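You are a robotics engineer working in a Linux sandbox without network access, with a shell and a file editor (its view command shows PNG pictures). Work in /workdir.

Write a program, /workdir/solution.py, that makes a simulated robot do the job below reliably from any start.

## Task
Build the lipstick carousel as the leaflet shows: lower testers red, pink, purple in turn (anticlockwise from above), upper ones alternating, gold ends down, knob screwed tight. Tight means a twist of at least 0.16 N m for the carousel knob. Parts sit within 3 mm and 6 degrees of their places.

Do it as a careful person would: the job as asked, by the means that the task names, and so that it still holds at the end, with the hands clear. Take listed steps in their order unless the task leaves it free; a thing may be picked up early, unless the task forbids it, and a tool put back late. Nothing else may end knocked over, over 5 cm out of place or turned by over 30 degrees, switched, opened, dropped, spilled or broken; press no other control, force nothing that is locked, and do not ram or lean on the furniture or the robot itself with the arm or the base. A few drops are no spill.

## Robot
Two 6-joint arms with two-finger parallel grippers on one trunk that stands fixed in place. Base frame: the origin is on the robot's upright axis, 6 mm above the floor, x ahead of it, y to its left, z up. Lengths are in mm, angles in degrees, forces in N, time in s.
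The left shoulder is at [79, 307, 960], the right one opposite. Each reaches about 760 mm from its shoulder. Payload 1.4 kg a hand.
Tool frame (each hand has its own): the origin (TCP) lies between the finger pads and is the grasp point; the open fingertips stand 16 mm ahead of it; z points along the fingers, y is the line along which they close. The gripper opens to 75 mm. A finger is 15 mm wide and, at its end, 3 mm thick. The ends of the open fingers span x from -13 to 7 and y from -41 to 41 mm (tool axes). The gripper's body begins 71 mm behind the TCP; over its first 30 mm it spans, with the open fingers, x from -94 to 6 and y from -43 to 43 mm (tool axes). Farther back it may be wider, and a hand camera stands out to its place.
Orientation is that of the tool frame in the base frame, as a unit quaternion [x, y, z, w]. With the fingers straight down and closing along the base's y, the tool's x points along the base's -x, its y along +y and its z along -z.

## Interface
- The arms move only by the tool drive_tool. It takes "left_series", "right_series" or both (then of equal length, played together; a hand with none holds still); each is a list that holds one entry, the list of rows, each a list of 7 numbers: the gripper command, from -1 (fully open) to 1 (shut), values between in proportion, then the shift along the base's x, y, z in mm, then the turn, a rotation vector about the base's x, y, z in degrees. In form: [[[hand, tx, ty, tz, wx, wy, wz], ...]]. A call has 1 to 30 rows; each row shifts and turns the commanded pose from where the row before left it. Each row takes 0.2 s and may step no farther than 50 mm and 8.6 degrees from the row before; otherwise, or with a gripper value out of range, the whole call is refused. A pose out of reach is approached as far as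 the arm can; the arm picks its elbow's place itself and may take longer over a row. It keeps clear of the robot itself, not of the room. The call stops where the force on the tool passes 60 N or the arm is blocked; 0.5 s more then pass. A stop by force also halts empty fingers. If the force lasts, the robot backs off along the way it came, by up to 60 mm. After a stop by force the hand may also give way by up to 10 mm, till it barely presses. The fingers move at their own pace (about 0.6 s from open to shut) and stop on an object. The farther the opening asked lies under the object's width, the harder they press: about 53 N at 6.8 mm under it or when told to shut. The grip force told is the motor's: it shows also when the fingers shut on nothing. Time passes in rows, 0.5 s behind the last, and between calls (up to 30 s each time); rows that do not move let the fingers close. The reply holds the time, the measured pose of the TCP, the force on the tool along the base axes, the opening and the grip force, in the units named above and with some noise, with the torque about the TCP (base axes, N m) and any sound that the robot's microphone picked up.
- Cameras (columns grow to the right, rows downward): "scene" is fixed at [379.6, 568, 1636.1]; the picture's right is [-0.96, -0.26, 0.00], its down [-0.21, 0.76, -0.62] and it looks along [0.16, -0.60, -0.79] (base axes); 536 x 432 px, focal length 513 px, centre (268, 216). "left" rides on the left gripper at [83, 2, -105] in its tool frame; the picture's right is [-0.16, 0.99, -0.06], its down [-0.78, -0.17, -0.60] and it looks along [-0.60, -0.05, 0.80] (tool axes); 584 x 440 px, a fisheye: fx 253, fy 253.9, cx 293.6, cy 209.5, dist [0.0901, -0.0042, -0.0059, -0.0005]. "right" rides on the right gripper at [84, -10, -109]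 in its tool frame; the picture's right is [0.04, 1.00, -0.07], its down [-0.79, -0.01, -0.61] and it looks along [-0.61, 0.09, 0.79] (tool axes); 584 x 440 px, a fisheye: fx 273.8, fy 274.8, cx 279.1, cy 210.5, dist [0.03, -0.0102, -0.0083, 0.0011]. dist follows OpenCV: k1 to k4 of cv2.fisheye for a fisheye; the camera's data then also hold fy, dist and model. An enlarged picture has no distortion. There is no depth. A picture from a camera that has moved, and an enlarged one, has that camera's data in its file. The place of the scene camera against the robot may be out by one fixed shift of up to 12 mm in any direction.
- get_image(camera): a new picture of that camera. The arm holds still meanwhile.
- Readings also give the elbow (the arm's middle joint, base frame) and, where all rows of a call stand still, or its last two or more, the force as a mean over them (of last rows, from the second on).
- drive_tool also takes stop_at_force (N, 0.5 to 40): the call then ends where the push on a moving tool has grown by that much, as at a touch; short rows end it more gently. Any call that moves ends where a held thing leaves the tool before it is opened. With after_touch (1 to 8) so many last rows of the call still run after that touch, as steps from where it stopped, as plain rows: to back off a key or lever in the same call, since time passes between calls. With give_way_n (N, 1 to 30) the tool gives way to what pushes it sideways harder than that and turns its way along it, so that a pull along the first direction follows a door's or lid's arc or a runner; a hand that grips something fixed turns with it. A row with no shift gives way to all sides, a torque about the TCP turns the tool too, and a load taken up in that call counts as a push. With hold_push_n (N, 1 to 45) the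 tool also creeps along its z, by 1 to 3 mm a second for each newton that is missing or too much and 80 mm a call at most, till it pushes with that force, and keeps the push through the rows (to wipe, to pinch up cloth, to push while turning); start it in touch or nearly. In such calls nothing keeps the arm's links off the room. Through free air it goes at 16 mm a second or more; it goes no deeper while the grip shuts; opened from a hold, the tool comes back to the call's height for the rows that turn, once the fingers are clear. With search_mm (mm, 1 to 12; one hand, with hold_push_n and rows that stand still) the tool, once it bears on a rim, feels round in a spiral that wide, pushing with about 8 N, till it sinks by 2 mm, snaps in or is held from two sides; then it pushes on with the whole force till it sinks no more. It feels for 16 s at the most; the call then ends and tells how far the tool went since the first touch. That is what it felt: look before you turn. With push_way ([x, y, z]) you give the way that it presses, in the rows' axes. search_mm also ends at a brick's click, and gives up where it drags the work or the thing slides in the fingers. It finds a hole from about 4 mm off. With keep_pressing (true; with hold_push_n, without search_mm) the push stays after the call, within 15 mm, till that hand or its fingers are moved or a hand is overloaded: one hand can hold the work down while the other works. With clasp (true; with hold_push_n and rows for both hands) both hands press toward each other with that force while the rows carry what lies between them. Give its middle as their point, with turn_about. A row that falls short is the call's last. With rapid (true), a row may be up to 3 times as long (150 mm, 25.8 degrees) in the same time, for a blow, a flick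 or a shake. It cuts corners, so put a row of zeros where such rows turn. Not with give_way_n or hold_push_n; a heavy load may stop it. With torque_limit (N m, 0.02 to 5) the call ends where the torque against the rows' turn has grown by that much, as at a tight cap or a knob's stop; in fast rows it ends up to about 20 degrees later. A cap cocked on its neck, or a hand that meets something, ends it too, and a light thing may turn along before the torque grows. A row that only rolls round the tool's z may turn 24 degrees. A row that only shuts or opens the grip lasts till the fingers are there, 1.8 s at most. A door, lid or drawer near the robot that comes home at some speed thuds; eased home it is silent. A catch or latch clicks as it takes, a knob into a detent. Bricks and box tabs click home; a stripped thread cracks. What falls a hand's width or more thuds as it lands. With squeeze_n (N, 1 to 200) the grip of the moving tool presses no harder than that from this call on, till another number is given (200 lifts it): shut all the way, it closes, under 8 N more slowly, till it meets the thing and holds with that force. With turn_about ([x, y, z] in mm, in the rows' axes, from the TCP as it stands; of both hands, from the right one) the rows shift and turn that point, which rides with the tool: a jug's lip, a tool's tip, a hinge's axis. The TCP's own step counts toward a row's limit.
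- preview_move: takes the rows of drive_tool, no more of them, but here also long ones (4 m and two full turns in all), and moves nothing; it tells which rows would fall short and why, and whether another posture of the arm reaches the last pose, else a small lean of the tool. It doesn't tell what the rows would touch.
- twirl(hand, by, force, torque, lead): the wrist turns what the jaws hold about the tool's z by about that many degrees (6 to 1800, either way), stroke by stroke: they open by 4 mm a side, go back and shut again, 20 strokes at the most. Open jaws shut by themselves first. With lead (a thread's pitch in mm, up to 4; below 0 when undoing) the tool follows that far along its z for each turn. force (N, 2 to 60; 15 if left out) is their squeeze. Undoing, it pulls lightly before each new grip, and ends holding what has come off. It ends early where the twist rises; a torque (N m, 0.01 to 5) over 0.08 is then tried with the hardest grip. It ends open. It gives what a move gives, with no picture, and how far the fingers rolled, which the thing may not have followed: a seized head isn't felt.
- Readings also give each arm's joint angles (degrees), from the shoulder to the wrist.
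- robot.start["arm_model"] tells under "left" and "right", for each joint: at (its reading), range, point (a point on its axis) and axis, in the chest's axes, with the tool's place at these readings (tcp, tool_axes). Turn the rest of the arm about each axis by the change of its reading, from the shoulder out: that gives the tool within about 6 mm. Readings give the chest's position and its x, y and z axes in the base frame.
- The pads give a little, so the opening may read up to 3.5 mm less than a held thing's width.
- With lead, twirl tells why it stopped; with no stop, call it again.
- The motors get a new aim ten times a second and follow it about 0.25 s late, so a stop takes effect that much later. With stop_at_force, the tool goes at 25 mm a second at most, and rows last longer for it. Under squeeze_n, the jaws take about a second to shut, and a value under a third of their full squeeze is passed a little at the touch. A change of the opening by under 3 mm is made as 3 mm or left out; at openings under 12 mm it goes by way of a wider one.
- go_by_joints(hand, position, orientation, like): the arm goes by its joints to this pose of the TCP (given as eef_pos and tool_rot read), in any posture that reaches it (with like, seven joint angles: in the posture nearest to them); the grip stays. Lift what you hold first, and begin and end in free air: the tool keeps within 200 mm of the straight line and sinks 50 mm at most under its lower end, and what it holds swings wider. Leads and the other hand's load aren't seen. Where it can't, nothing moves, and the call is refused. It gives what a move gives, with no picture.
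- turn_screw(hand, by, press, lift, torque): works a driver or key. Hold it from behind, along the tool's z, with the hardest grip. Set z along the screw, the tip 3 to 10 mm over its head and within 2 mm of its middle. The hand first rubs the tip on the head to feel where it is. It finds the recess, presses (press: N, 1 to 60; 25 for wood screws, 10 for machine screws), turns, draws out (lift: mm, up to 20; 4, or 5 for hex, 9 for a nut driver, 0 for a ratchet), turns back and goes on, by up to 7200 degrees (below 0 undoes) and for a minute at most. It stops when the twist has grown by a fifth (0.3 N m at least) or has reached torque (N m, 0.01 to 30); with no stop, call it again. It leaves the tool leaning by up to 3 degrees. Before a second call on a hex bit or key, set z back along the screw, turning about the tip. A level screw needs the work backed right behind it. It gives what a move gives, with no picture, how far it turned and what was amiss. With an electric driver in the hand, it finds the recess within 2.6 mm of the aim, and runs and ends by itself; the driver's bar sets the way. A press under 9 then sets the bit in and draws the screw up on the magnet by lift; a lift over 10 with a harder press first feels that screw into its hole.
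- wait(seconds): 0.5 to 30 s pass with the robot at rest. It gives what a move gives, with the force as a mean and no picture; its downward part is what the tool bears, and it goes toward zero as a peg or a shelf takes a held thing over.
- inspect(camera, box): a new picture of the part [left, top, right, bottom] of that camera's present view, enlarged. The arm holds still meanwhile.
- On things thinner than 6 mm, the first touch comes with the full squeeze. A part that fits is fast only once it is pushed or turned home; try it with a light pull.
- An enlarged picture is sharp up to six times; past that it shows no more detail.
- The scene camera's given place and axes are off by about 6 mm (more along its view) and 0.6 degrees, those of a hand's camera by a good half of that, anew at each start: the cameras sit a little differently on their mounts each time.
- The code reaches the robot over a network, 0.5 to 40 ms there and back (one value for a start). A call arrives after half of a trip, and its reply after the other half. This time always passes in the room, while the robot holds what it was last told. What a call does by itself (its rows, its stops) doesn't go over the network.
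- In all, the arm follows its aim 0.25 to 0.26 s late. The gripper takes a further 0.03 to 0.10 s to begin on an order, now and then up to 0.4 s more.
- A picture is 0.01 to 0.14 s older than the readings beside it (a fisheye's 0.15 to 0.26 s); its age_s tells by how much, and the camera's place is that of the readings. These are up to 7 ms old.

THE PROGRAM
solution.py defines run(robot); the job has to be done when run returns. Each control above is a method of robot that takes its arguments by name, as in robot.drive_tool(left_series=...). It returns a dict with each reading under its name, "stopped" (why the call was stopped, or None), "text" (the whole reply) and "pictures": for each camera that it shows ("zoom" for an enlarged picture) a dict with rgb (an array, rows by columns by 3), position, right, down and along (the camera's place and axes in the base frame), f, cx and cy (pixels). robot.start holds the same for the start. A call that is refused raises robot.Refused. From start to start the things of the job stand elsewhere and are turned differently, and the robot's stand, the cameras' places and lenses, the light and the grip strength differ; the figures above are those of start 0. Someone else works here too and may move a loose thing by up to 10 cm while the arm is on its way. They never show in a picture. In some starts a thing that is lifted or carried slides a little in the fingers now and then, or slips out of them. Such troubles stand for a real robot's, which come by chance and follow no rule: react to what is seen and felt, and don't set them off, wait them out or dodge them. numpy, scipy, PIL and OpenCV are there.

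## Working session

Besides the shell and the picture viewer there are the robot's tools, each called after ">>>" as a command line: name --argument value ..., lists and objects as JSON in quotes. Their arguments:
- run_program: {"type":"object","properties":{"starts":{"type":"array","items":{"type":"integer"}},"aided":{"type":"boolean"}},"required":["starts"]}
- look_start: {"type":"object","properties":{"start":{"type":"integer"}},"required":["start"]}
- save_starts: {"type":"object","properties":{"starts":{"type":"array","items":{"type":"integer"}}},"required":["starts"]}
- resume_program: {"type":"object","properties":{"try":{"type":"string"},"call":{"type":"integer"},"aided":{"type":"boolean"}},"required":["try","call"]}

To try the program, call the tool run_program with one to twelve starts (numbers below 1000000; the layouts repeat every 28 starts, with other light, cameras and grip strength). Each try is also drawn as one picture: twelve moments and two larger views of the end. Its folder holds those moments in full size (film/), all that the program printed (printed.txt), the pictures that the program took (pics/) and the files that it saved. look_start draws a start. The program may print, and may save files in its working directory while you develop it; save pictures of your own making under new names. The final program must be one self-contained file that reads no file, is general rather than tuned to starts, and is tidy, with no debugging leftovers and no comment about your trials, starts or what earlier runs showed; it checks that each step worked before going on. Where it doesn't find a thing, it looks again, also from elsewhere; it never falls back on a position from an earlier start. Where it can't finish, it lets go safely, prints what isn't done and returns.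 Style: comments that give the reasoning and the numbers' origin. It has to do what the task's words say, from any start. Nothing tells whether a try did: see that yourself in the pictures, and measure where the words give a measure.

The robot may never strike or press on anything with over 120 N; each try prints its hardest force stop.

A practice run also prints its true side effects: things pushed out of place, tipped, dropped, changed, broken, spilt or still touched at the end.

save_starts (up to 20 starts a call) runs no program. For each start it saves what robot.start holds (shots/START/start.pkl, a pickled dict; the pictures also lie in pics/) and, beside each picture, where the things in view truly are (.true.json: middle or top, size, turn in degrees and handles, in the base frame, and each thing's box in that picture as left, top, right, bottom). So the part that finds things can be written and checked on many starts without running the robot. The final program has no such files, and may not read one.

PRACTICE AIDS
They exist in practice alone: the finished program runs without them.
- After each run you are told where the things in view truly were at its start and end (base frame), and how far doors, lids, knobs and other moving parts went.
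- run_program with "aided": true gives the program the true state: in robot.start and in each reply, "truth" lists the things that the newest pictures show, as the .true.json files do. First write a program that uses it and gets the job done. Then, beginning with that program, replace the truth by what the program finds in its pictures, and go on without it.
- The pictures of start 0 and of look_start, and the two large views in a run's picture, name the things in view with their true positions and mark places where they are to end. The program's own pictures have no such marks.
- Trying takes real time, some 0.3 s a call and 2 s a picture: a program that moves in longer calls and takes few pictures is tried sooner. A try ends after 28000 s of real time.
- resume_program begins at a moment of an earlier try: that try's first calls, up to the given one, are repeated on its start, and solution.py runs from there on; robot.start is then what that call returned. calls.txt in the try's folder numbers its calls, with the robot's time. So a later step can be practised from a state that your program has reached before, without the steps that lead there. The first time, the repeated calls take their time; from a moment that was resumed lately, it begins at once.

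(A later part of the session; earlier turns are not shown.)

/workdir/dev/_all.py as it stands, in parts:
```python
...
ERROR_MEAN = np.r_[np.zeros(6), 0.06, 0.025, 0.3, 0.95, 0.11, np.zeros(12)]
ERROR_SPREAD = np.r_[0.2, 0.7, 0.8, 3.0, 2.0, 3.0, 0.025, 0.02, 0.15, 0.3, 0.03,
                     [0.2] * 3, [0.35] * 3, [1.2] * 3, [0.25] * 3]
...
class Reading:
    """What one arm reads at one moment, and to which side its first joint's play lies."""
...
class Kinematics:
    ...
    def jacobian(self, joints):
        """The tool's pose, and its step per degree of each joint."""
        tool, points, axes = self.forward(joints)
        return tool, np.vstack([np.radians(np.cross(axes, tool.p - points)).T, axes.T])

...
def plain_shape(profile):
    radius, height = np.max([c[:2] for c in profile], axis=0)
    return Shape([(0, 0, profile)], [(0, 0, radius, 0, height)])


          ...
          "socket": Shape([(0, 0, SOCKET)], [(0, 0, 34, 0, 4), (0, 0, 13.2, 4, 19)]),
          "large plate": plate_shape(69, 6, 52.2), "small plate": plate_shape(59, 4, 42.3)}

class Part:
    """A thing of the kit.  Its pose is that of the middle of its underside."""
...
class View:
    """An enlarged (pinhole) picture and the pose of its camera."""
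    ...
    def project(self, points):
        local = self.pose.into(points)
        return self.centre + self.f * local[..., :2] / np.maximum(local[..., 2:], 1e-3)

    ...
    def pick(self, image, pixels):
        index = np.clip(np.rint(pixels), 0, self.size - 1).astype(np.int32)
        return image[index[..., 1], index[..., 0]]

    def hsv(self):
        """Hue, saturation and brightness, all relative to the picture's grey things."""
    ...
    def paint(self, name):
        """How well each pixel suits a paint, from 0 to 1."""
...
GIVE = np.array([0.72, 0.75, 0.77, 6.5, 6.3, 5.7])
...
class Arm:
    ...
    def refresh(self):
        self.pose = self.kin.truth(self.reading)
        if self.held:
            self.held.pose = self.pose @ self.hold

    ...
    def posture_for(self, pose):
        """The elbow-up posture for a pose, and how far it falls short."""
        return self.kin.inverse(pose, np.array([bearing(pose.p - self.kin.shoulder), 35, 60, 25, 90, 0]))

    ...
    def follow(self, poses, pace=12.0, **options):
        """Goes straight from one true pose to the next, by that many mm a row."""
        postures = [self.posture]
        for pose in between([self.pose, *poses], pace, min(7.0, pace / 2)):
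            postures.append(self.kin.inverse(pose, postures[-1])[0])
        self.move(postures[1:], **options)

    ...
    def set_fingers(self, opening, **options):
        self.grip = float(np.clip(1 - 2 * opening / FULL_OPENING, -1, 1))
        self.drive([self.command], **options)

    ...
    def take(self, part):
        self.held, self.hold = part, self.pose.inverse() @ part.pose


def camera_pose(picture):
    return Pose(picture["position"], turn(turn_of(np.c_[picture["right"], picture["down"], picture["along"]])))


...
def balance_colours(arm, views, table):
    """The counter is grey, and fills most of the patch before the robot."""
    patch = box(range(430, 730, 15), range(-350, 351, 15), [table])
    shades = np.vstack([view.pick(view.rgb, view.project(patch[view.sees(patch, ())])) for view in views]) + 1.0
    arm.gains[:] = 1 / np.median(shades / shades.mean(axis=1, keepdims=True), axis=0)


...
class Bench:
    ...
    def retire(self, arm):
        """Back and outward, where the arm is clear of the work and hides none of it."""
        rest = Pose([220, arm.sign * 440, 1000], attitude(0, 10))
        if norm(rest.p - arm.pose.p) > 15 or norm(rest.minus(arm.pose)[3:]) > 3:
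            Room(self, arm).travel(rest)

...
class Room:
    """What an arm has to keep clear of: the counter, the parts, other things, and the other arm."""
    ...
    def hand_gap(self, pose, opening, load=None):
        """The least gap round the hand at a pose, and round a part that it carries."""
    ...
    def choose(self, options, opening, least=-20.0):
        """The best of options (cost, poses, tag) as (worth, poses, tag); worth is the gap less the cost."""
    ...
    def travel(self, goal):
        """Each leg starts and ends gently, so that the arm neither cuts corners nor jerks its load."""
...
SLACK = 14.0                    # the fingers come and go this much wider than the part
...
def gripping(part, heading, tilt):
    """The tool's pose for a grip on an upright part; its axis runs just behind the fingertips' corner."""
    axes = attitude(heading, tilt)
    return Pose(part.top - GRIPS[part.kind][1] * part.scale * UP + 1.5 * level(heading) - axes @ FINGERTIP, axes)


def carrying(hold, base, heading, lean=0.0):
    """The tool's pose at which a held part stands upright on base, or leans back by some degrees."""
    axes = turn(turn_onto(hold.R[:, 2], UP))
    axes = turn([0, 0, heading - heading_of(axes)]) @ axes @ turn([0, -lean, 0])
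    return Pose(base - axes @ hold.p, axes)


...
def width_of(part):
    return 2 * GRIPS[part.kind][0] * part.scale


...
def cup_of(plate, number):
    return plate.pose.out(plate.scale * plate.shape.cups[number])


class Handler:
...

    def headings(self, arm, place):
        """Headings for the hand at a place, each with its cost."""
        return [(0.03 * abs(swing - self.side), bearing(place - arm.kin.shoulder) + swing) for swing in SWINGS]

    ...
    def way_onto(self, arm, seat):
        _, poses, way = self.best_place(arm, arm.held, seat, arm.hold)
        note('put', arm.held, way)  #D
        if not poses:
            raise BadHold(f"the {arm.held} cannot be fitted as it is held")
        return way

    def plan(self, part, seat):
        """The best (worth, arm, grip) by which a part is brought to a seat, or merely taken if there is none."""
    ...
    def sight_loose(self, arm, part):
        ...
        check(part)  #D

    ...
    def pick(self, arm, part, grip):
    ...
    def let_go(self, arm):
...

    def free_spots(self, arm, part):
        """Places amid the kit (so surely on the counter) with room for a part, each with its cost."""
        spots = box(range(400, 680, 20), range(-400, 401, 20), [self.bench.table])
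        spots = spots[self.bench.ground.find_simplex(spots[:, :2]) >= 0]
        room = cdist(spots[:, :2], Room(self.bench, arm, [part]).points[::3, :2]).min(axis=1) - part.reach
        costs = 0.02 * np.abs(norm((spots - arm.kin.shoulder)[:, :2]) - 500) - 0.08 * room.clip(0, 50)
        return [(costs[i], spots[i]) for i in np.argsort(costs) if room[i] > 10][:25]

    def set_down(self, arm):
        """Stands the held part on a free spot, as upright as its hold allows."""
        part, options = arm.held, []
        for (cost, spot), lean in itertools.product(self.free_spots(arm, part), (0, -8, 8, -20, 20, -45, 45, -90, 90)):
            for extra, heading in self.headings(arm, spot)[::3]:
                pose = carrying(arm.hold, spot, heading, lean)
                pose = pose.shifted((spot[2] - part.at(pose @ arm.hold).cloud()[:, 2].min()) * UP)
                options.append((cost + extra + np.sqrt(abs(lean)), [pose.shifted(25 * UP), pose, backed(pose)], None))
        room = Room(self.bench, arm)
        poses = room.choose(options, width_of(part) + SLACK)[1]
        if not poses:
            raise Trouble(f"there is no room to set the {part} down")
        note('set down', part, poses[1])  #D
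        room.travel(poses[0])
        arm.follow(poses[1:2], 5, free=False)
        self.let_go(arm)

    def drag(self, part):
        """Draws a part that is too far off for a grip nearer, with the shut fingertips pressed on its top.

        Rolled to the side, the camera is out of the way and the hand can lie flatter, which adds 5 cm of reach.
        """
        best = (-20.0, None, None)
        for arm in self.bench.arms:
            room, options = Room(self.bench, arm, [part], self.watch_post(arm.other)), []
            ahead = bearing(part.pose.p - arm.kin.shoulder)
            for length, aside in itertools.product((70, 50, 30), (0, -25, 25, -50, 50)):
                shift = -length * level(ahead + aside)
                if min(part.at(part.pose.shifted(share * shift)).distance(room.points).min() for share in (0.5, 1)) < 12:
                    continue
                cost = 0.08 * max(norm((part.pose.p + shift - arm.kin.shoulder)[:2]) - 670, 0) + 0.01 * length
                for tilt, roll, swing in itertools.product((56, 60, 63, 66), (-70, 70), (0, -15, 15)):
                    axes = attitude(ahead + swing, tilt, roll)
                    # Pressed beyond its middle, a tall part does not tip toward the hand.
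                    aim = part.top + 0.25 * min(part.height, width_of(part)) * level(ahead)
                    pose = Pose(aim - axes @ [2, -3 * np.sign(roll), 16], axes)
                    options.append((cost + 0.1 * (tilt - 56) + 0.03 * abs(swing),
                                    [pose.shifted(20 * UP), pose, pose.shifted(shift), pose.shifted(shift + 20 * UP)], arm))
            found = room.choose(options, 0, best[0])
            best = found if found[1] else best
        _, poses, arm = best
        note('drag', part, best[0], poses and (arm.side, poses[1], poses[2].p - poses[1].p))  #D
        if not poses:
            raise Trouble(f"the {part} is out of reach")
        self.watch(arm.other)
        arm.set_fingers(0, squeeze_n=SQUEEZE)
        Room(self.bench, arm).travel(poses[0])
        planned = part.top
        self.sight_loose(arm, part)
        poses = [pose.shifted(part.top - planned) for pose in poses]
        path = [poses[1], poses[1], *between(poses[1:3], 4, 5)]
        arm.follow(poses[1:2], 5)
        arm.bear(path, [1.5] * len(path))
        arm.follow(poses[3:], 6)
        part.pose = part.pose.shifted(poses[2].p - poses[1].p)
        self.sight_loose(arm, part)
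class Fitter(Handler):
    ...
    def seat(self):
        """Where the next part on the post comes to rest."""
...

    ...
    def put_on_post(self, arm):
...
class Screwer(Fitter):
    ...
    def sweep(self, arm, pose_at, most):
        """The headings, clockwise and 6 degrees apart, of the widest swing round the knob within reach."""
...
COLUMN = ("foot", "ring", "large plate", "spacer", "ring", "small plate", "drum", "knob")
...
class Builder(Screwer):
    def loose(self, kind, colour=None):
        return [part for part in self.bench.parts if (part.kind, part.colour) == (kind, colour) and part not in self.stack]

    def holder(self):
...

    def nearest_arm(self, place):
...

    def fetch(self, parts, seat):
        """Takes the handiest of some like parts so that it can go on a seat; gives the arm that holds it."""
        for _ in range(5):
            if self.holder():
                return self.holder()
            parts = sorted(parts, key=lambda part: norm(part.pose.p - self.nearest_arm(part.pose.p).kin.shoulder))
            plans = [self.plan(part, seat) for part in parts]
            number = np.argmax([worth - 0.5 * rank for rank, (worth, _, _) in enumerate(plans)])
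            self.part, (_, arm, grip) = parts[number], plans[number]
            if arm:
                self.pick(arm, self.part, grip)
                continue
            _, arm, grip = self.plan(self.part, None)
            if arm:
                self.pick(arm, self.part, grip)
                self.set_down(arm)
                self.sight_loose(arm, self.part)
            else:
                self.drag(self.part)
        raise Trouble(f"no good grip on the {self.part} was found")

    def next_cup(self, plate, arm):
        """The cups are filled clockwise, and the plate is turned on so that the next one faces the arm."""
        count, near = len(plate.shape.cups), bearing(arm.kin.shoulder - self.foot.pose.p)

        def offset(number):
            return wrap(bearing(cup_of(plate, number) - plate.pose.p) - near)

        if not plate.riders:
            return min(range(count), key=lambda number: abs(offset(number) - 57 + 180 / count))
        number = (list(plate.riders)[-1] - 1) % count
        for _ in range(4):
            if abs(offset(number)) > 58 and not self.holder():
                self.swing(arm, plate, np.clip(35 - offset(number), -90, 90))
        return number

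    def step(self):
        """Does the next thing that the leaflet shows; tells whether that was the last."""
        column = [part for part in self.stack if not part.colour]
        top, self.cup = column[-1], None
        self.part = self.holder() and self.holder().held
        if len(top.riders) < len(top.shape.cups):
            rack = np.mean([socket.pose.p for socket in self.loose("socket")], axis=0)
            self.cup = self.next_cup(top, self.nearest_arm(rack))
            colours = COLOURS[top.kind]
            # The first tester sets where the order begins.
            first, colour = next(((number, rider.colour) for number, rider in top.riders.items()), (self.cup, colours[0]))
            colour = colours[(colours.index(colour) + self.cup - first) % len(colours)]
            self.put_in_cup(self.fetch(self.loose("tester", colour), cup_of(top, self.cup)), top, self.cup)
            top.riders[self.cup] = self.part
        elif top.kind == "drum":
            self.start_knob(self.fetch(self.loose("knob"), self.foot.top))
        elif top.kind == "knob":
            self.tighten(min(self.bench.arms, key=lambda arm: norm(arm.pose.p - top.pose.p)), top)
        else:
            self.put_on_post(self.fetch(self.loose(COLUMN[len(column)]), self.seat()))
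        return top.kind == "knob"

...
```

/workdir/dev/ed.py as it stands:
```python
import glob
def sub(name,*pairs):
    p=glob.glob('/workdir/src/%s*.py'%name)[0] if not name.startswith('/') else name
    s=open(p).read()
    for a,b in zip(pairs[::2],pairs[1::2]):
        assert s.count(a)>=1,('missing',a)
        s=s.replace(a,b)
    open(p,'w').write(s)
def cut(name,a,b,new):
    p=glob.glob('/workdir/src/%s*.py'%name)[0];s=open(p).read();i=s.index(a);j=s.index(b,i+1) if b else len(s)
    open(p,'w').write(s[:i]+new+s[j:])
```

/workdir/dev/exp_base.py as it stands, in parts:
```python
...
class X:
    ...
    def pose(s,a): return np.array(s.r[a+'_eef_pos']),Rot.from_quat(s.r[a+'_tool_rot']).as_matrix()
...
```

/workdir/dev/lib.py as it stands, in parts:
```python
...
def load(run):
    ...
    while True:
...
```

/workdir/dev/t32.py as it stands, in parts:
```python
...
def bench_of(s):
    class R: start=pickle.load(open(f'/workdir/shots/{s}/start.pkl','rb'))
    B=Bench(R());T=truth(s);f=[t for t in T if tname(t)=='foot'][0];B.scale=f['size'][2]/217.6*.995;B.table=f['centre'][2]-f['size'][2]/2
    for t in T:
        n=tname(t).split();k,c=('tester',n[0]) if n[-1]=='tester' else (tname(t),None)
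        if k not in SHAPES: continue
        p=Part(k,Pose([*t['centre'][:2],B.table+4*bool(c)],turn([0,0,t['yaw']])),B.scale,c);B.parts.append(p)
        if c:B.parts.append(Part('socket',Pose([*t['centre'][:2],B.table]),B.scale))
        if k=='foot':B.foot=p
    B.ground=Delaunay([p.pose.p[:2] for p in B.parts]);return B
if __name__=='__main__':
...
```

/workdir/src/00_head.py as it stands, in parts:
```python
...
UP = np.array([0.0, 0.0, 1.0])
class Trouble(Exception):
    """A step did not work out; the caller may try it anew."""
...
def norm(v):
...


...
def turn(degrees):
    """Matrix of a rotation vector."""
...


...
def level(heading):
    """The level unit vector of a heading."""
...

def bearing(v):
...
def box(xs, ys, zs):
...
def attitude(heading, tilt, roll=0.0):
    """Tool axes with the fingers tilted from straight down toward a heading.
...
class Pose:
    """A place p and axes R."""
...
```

```bash
cd /workdir/dev && cat > t33.py <<'E'
from t32 import *
for s,kind in((5,'ring'),(9,'ring'),(16,'drum'),(26,'drum'),(17,'ring')):
    B=bench_of(s);b=Builder(B);p=max(b.loose(kind),key=lambda p:norm(p.pose.p-b.nearest_arm(p.pose.p).kin.shoulder));arm=b.nearest_arm(p.pose.p)
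    print(s,B.table,[(q.kind[:7],q.pose.p[:2].astype(int).tolist()) for q in B.parts if q.kind not in('tester','socket')],arm.side)
    ah=bearing(p.pose.p-arm.kin.shoulder);room=Room(B,arm,[q for q in B.parts if q.kind!='foot'])
    for roll in(0,50,70,90,110,-70,-90,-110):
        o=[]
        for tilt in(56,60,63,66,69,72):
            ax=attitude(ah,tilt,roll);aim=p.top+.25*min(p.height,width_of(p))*level(ah);pose=Pose(aim-ax@[2,-3*np.sign(roll),16],ax) if roll else gripping(p,ah,tilt)
            o.append('%4.1f/%4.1f'%(arm.posture_for(pose)[1],room.hand_gap(pose,0)))
        if s in(5,9,16):print('   ',roll,*o,(ax@[0,-3*np.sign(roll),0])[2].round(1))
E
python t33.py
```

```text
5 735.5 [('foot', [571, -84]), ('ring', [722, -33]), ('ring', [624, 302]), ('large p', [639, 171]), ('spacer', [495, 301]), ('small p', [468, 151]), ('drum', [730, -111])] right
    0  0.0/-4.7  0.0/-16.1  0.0/-24.6  0.0/-33.0  0.0/-41.3  0.0/-49.5 0.0
    50  0.0/ 2.8  0.0/-2.9  0.0/-6.8  0.0/-10.6  0.0/-18.6  0.0/-26.5 -2.2
    70  0.0/ 8.3  0.0/ 6.5  0.0/ 3.1  0.0/ 0.3  0.0/-3.1  0.0/-7.3 -2.7
    90  0.0/ 9.5  0.0/ 5.7  0.0/ 1.6  0.0/-2.7  0.0/-6.9  0.0/-9.9 -2.9
    110  0.0/-7.5  0.0/-14.5  0.0/-19.6  0.0/-24.7  0.0/-29.7  0.0/-34.6 -2.7
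    -70  0.0/-0.3  0.0/-2.1  0.0/-2.2  0.0/-2.0  0.0/-4.4  0.0/-7.5 -2.7
    -90  0.0/ 3.6  0.0/ 3.6  0.0/ 1.5  0.0/-2.9  0.0/-7.3  0.0/-11.0 -2.9
    -110  0.0/-7.5  0.0/-14.5  0.0/-19.6  0.0/-24.7  0.0/-29.7  0.0/-34.6 -2.7
9 737.0 [('foot', [571, -7]), ('ring', [739, 3]), ('ring', [708, 306]), ('large p', [687, 204]), ('spacer', [583, 343]), ('small p', [523, 170]), ('drum', [615, -183])] left
    0 22.2/-4.9 12.5/-16.6  5.7/-25.4  0.0/-34.1  0.0/-42.7  0.0/-51.2 0.0
    50 15.4/ 7.0  6.7/ 6.9  0.8/ 6.8  0.0/ 6.4  0.0/-1.0  0.0/-8.9 -2.2
    70 10.4/-1.9  2.5/-1.8  0.0/-1.6  0.0/-1.6  0.0/-1.7  0.0/-5.0 -2.7
    90  4.3/-3.7  0.0/-3.7  0.0/-3.7  0.0/-5.1  0.0/-9.3  0.0/-11.8 -2.9
    110  0.0/-10.1  0.0/-14.7  0.0/-19.9  0.0/-24.9  0.0/-29.9  0.0/-34.8 -2.7
    -70 10.3/ 0.2  2.4/-1.1  0.0/-1.6  0.0/-2.9  0.0/-7.6  0.0/-6.5 -2.7
    -90  4.2/ 9.3  0.0/ 9.3  0.0/ 7.3  0.0/ 2.9  0.0/-1.5  0.0/-5.9 -2.9
    -110  0.0/-7.7  0.0/-14.7  0.0/-19.9  0.0/-24.9  0.0/-29.9  0.0/-34.8 -2.7
16 731.5 [('foot', [581, -19]), ('ring', [608, 96]), ('ring', [661, 366]), ('large p', [629, 215]), ('spacer', [506, 350]), ('small p', [478, 154]), ('drum', [747, -30])] right
    0 18.3/14.0  8.0/ 8.8  0.8/ 3.0  0.0/ 1.4  0.0/-6.8  0.0/-15.3 0.0
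    50 18.9/ 2.2  9.5/ 1.8  3.1/ 1.6  0.0/ 1.9  0.0/ 1.6  0.0/-0.2 -2.2
    70 13.3/ 6.6  4.7/ 4.4  0.0/ 3.5  0.0/ 2.6  0.0/ 1.5  0.0/ 2.7 -2.7
    90  6.6/14.0  0.0/14.0  0.0/13.6  0.0/11.8  0.0/11.8  0.0/10.5 -2.9
    110  0.0/14.0  0.0/14.0  0.0/14.0  0.0/13.1  0.0/ 8.1  0.0/ 3.2 -2.7
    -70 13.4/-4.1  4.8/-6.3  0.0/-6.2  0.0/-6.3  0.0/-6.4  0.0/-6.2 -2.7
    -90  6.6/-8.6  0.0/-8.6  0.0/-8.6  0.0/-8.6  0.0/-8.6  0.0/-8.6 -2.9
    -110  0.0/-8.1  0.0/-8.1  0.0/-8.3  0.0/-8.4  0.0/-8.3  0.0/-8.3 -2.7
26 732.0 [('foot', [560, 28]), ('ring', [714, 84]), ('ring', [588, 390]), ('large p', [622, 295]), ('spacer', [459, 377]), ('small p', [472, 207]), ('drum', [734, 8])] left
17 750.5 [('foot', [571, -6]), ('ring', [733, 48]), ('ring', [623, 345]), ('large p', [482, 172]), ('spacer', [572, 303]), ('small p', [636, 212]), ('drum', [617, -189])] left
```

```bash
cd /workdir/dev && python - <<'E'
from ed import *
sub('80','(70, 50, 30), (0, -25, 25, -50, 50)','(80, 55, 30), (0, -25, 25, -45, 45, -62, 62)','(56, 60, 63, 66), (-70, 70), (0, -15, 15)','(56, 60, 63, 66), (-90, -65, 65, 90), (0, -12, 12)')
E
(python t32.py 5 9 10 > /tmp/h.txt 2>&1 & python t32.py 16 17 26 > /tmp/g.txt 2>&1 ; wait; cat /tmp/h.txt /tmp/g.txt); cat > t34.py <<'E'
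from t32 import *
B=bench_of(0);b=Builder(B);arm=B.right
for r in(480,520,560,600,640,680):
    b.foot.pose=Pose(np.r_[(arm.kin.shoulder+r*level(32))[:2],B.table]);k=Part('knob',Pose(b.foot.top-10*UP),1)
    tilt=np.interp(r,(540,620),(50,60));o=[]
    for most in(54,30):
        h=b.sweep(arm,lambda h:gripping(k,h,tilt),most);o.append((h[[0,-1]]-32).round())
    q=arm.posture_for(gripping(k,h[0],tilt))[0];lev=np.degrees(arm.kin.jacobian(q)[1][2])/1000
    print(r,tilt,*o,q.round(),(-GIVE*lev*20).round(1))
print(arm.kin.limits.T)
E
python t34.py
```

```text
5 7s ring r713 FAIL | no knob
9 7s ring r741 DRAG w-1.6 [-50.  22.] | ring r686 w0.7 t52 | no knob
10 3s ring r707 DRAG w5.1 [-21.  51.] | ring r669 w5.5 t48 | no knob
16 8s drum r738 FAIL | no knob
17 6s ring r718 FAIL | no knob
26 7s drum r734 FAIL | no knob
480 50.0 [ 54. -54.] [ 30. -30.] [ 24.  17.  99.  21.  61. -26.] [-0.   6.8  5.8 16.9  5.7 -0. ]
520 50.0 [ 54. -54.] [ 30. -30.] [ 25.  25.  87.  23.  62. -26.] [-0.   7.4  5.9 17.1  5.6 -0. ]
560 52.5 [ 54. -54.] [ 30. -30.] [ 25.  33.  78.  23.  61. -24.] [-0.   8.   6.  18.   5.6 -0. ]
600 57.5 [ 48. -48.] [ 30. -30.] [ 25.  39.  70.  18.  59. -22.] [-0.   8.5  6.2 19.8  5.6 -0. ]
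640 60.0 [ 36. -36.] [ 30. -30.] [ 25.  49.  56.  20.  58. -20.] [-0.   9.1  6.3 20.6  5.4 -0. ]
680 60.0 [ 18. -18.] [ 18. -18.] [ 28.  57.  41.  23.  71. -11.] [-0.   9.8  6.6 23.1  3.1 -0. ]
[[-148.  -88.    2.  -88.    2. -118.]
 [ 173.  118.  175.   88.  178.  118.]]
```

```bash
cd /workdir/dev && cat > t35.py <<'E'
from t32 import *
K={}
for s in range(28):
    B=bench_of(s);st=pickle.load(open(f'/workdir/shots/{s}/start.pkl','rb'));pic=st['pictures']['scene'];g=np.ones(3);v=View(pic,camera_pose(pic),g)
    class A:gains=g
    balance_colours(A,[v],B.table);P=box(range(560,790,3),range(-420,20,3),[B.table+13])
    m=cv2.GaussianBlur(v.paint('gold'),(0,0),2.5)-1.0*cv2.GaussianBlur(np.float32(v.hsv()[...,1]>.3),(0,0),12);w=v.pick(m,v.project(P));K[s]=P[w.argmax(),:2].tolist();print(s,K[s],'%.2f'%w.max(),end=' | ')
json.dump(K,open('knobs.json','w'))
E
python t35.py; python - <<'E'
from ed import *
sub('20','''          "large plate": plate_shape''','''          "carousel": plain_shape([(0, 0, 0, None), (70, 0, 0, None), (70, 30, 0, None), (55, 198, 0, None), (0, 228, 0, None)]),
          "large plate": plate_shape''')
sub('80','''    def headings(self''','''    def later(self, gone=()):
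        """A stand-in for planning, with the carousel at its full size and without some parts."""
        later, bench = copy.copy(self), copy.copy(self.bench)
        bench.parts = [part for part in bench.parts if part not in gone] + [Part("carousel", self.foot.pose, bench.scale)]
        later.bench = bench
        return later

    def headings(self''',
'Room(self.bench, arm, [part]).points[::3, :2]','Room(self.later().bench, arm, [part]).points[::3, :2]',
'''        room = Room(self.bench, arm)
        poses = room.choose(options, width_of(part) + SLACK)[1]
''','''        poses = Room(self.later().bench, arm).choose(options, width_of(part) + SLACK)[1]
''','''        room.travel(poses[0])
        arm.follow(poses[1:2], 5, free''','''        Room(self.bench, arm).travel(poses[0])
        arm.follow(poses[1:2], 5, free''')
cut('90','    def fetch(','    def next_cup','''    def worth_later(self, part):
        """How well a part can be gripped when its turn comes; of the rings, the second one's turn."""
        before = COLUMN[:len(COLUMN) - COLUMN[::-1].index(part.kind)]
        gone = [other for other in self.bench.parts
                if other is not part and (other.kind in before or other.colour and "drum" in before)]
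        return self.later(gone).plan(part, None)[0]

    def bring_nearer(self, part):
        self.part, (_, arm, grip) = part, self.plan(part, None)
        if not arm:
            return self.drag(part)
        self.pick(arm, part, grip)
        self.set_down(arm)
        self.sight_loose(arm, part)

    def clear_behind(self):
        """Parts that the growing carousel would cut off are fetched out while only the post is in the way."""
        for kind in COLUMN[3:]:
            for part in 4 * self.loose(kind):
                if self.worth_later(part) > 0:
                    break
                self.bring_nearer(part)

    def fetch(self, parts, seat):
        """Takes one of some like parts (rather an early one) so that it can go on a seat; gives the arm."""
        for _ in range(5):
            if self.holder():
                return self.holder()
            plans = [self.plan(part, seat) for part in parts]
            number = np.argmax([worth - 0.5 * rank for rank, (worth, _, _) in enumerate(plans)])
            self.part, (_, arm, grip) = parts[number], plans[number]
            if arm:
                self.pick(arm, self.part, grip)
            else:
                self.bring_nearer(self.part)
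        raise Trouble(f"no good grip on the {self.part} was found")

''')
cut('/workdir/dev/t32.py','    B.ground=',None,'''    if os.path.exists('knobs.json'):B.parts.append(Part('knob',Pose([*json.load(open('knobs.json'))[str(s)],B.table]),B.scale))
    B.ground=Delaunay([p.pose.p[:2] for p in B.parts]);return B
def dry(B):
    "a builder whose arms jump and whose looks change nothing"
    b=Builder(B)
    def move(self,postures,free=True,**o): self.reading=Reading(np.array(postures[-1]),0,self.opening);self.refresh()
    def fingers(self,opening,**o): self.reading=Reading(self.reading.joints,0,opening);self.grip=1-2*opening/75
    Arm.move=move;Arm.set_fingers=fingers;Arm.bear=lambda self,poses,f,**o:self.follow(poses[-1:])
    Builder.sight_loose=lambda *a:None
    def close_on(self,arm,part,*a): arm.set_fingers(width_of(part));arm.take(part)
    Builder.close_on=close_on
    for a in B.arms:B.retire(a)
    return b
if __name__=='__main__':
  seed=int(sys.argv[1])
  for s in map(int,sys.argv[2:]):
    B=bench_of(s);o=[];t0=time.time()
    for a in B.arms:
        if seed:a.kin.errors=ERROR_MEAN+ERROR_SPREAD*np.random.default_rng(seed*100+s+50*a.sign).normal(size=len(ERROR_MEAN)).clip(-1.7,1.7);a.refresh()
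    b=dry(B)
    def note(*a):
        if a[0]=='drag':o.append('DRAG %s w%.1f %s'%(a[1],a[2],a[3] and a[3][2][:2].round()))
        if a[0]=='set down':o.append('SET %s %s'%(a[1],a[2].p[:2].round()))
    S.note=note
    try:
      for n,kind in enumerate(COLUMN[1:]):
        P=b.loose(kind)
        if not P: continue
        if n==0: P=b.first_rings()
        if n==1: b.clear_behind()
        arm=b.fetch(P,b.foot.top if kind=='knob' else b.seat());p=arm.held
        h=b.way_onto(arm,b.foot.top if kind=='knob' else b.seat())[0];Room(B,arm).travel(carrying(arm.hold,b.foot.top+15*UP,h));arm.follow([carrying(arm.hold,b.seat()+5*UP,h)]);b.let_go(arm)
        p.pose=Pose(b.seat());b.stack.append(p)
        for i in range(len(p.shape.cups)):
            q=[x for x in B.parts if x.colour and x not in b.stack]
            if q: q[0].pose=Pose(cup_of(p,i));b.stack.append(q[0])
    except Trouble as e:o.append('FAIL %s %s'%(e,b.part.pose.p[:2].round()))
    if o:print(s,'%ds'%(time.time()-t0),' | '.join(o),flush=True)
''')
sub('90','''    def fetch(''','''    def first_rings(self):
        """A ring that would be hard to get at later goes first, unless that has failed just now."""
        rings = self.loose("ring")
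        return [ring for ring in rings if not self.side and self.worth_later(ring) <= 0] or rings

    def fetch(''',
'''        else:
            self.put_on_post(self.fetch(self.loose(COLUMN''','''        elif top is self.foot:
            self.put_on_post(self.holder() or self.fetch(self.first_rings(), self.seat()))
        else:
            if len(column) == 2 and not self.holder():
                self.clear_behind()
            self.put_on_post(self.fetch(self.loose(COLUMN''',
'''        return [part for part in self.bench.parts if (part.kind, part.colour) == (kind, colour) and part not in self.stack]
''','''        """The nearest first."""
        parts = [part for part in self.bench.parts if (part.kind, part.colour) == (kind, colour) and part not in self.stack]
        return sorted(parts, key=lambda part: norm(part.pose.p - self.nearest_arm(part.pose.p).kin.shoulder))
''')
E
echo; (python t32.py 0 $(seq 0 13) > /tmp/h.txt 2>&1 & python t32.py 0 $(seq 14 27) > /tmp/g.txt 2>&1 ; wait; cat /tmp/h.txt /tmp/g.txt)
```

```text
0 [647.0, -282.0] 0.73 | 1 [710.0, -57.0] 0.67 | 2 [776.0, -180.0] 0.78 | 3 [740.0, -189.0] 0.76 | 4 [734.0, -120.0] 0.76 | 5 [704.0, -306.0] 0.69 | 6 [731.0, -216.0] 0.77 | 7 [662.0, -324.0] 0.60 | 8 [752.0, -222.0] 0.71 | 9 [617.0, -267.0] 0.79 | 10 [695.0, -255.0] 0.76 | 11 [590.0, -297.0] 0.71 | 12 [626.0, -291.0] 0.76 | 13 [632.0, -285.0] 0.62 | 14 [686.0, -267.0] 0.78 | 15 [650.0, -186.0] 0.75 | 16 [689.0, -183.0] 0.79 | 17 [566.0, -309.0] 0.65 | 18 [650.0, -219.0] 0.75 | 19 [752.0, -129.0] 0.68 | 20 [719.0, -186.0] 0.75 | 21 [584.0, -306.0] 0.35 | 22 [629.0, -324.0] 0.76 | 23 [653.0, -255.0] 0.65 | 24 [785.0, -120.0] 0.66 | 25 [635.0, -339.0] 0.69 | 26 [734.0, -114.0] 0.75 | 27 [629.0, -267.0] 0.67 | 
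0 2s no knob
0 3s no knob
1 2s no knob
2 2s no knob
3 2s no knob
4 2s no knob
5 7s ring r713 FAIL | no knob
6 2s no knob
7 3s no knob
8 2s no knob
9 7s ring r741 DRAG w-1.6 [-50.  22.] | ring r686 w0.7 t52 | no knob
10 4s ring r707 DRAG w5.1 [-21.  51.] | ring r669 w5.5 t48 | no knob
11 2s no knob
12 2s no knob
13 1s no ring | no knob
0 3s no knob
14 3s no knob
15 2s no knob
16 9s drum r738 FAIL | no knob
17 6s ring r718 FAIL | no knob
18 3s no knob
19 2s no knob
20 3s no knob
21 2s no knob
22 2s no knob
23 3s no knob
24 1s no ring | no knob
25 2s no knob
26 8s drum r734 FAIL | no knob
27 3s no knobTraceback (most recent call last):
  File "<stdin>", line 57, in <module>
  File "/workdir/dev/ed.py", line 10, in cut
    p=glob.glob('/workdir/src/%s*.py'%name)[0];s=open(p).read();i=s.index(a);j=s.index(b,i+1) if b else len(s)
      ~~~~~~~~~~~~~~~~~~~~~~~~~~~~~~~~~~~~~^^^
IndexError: list index out of range
```

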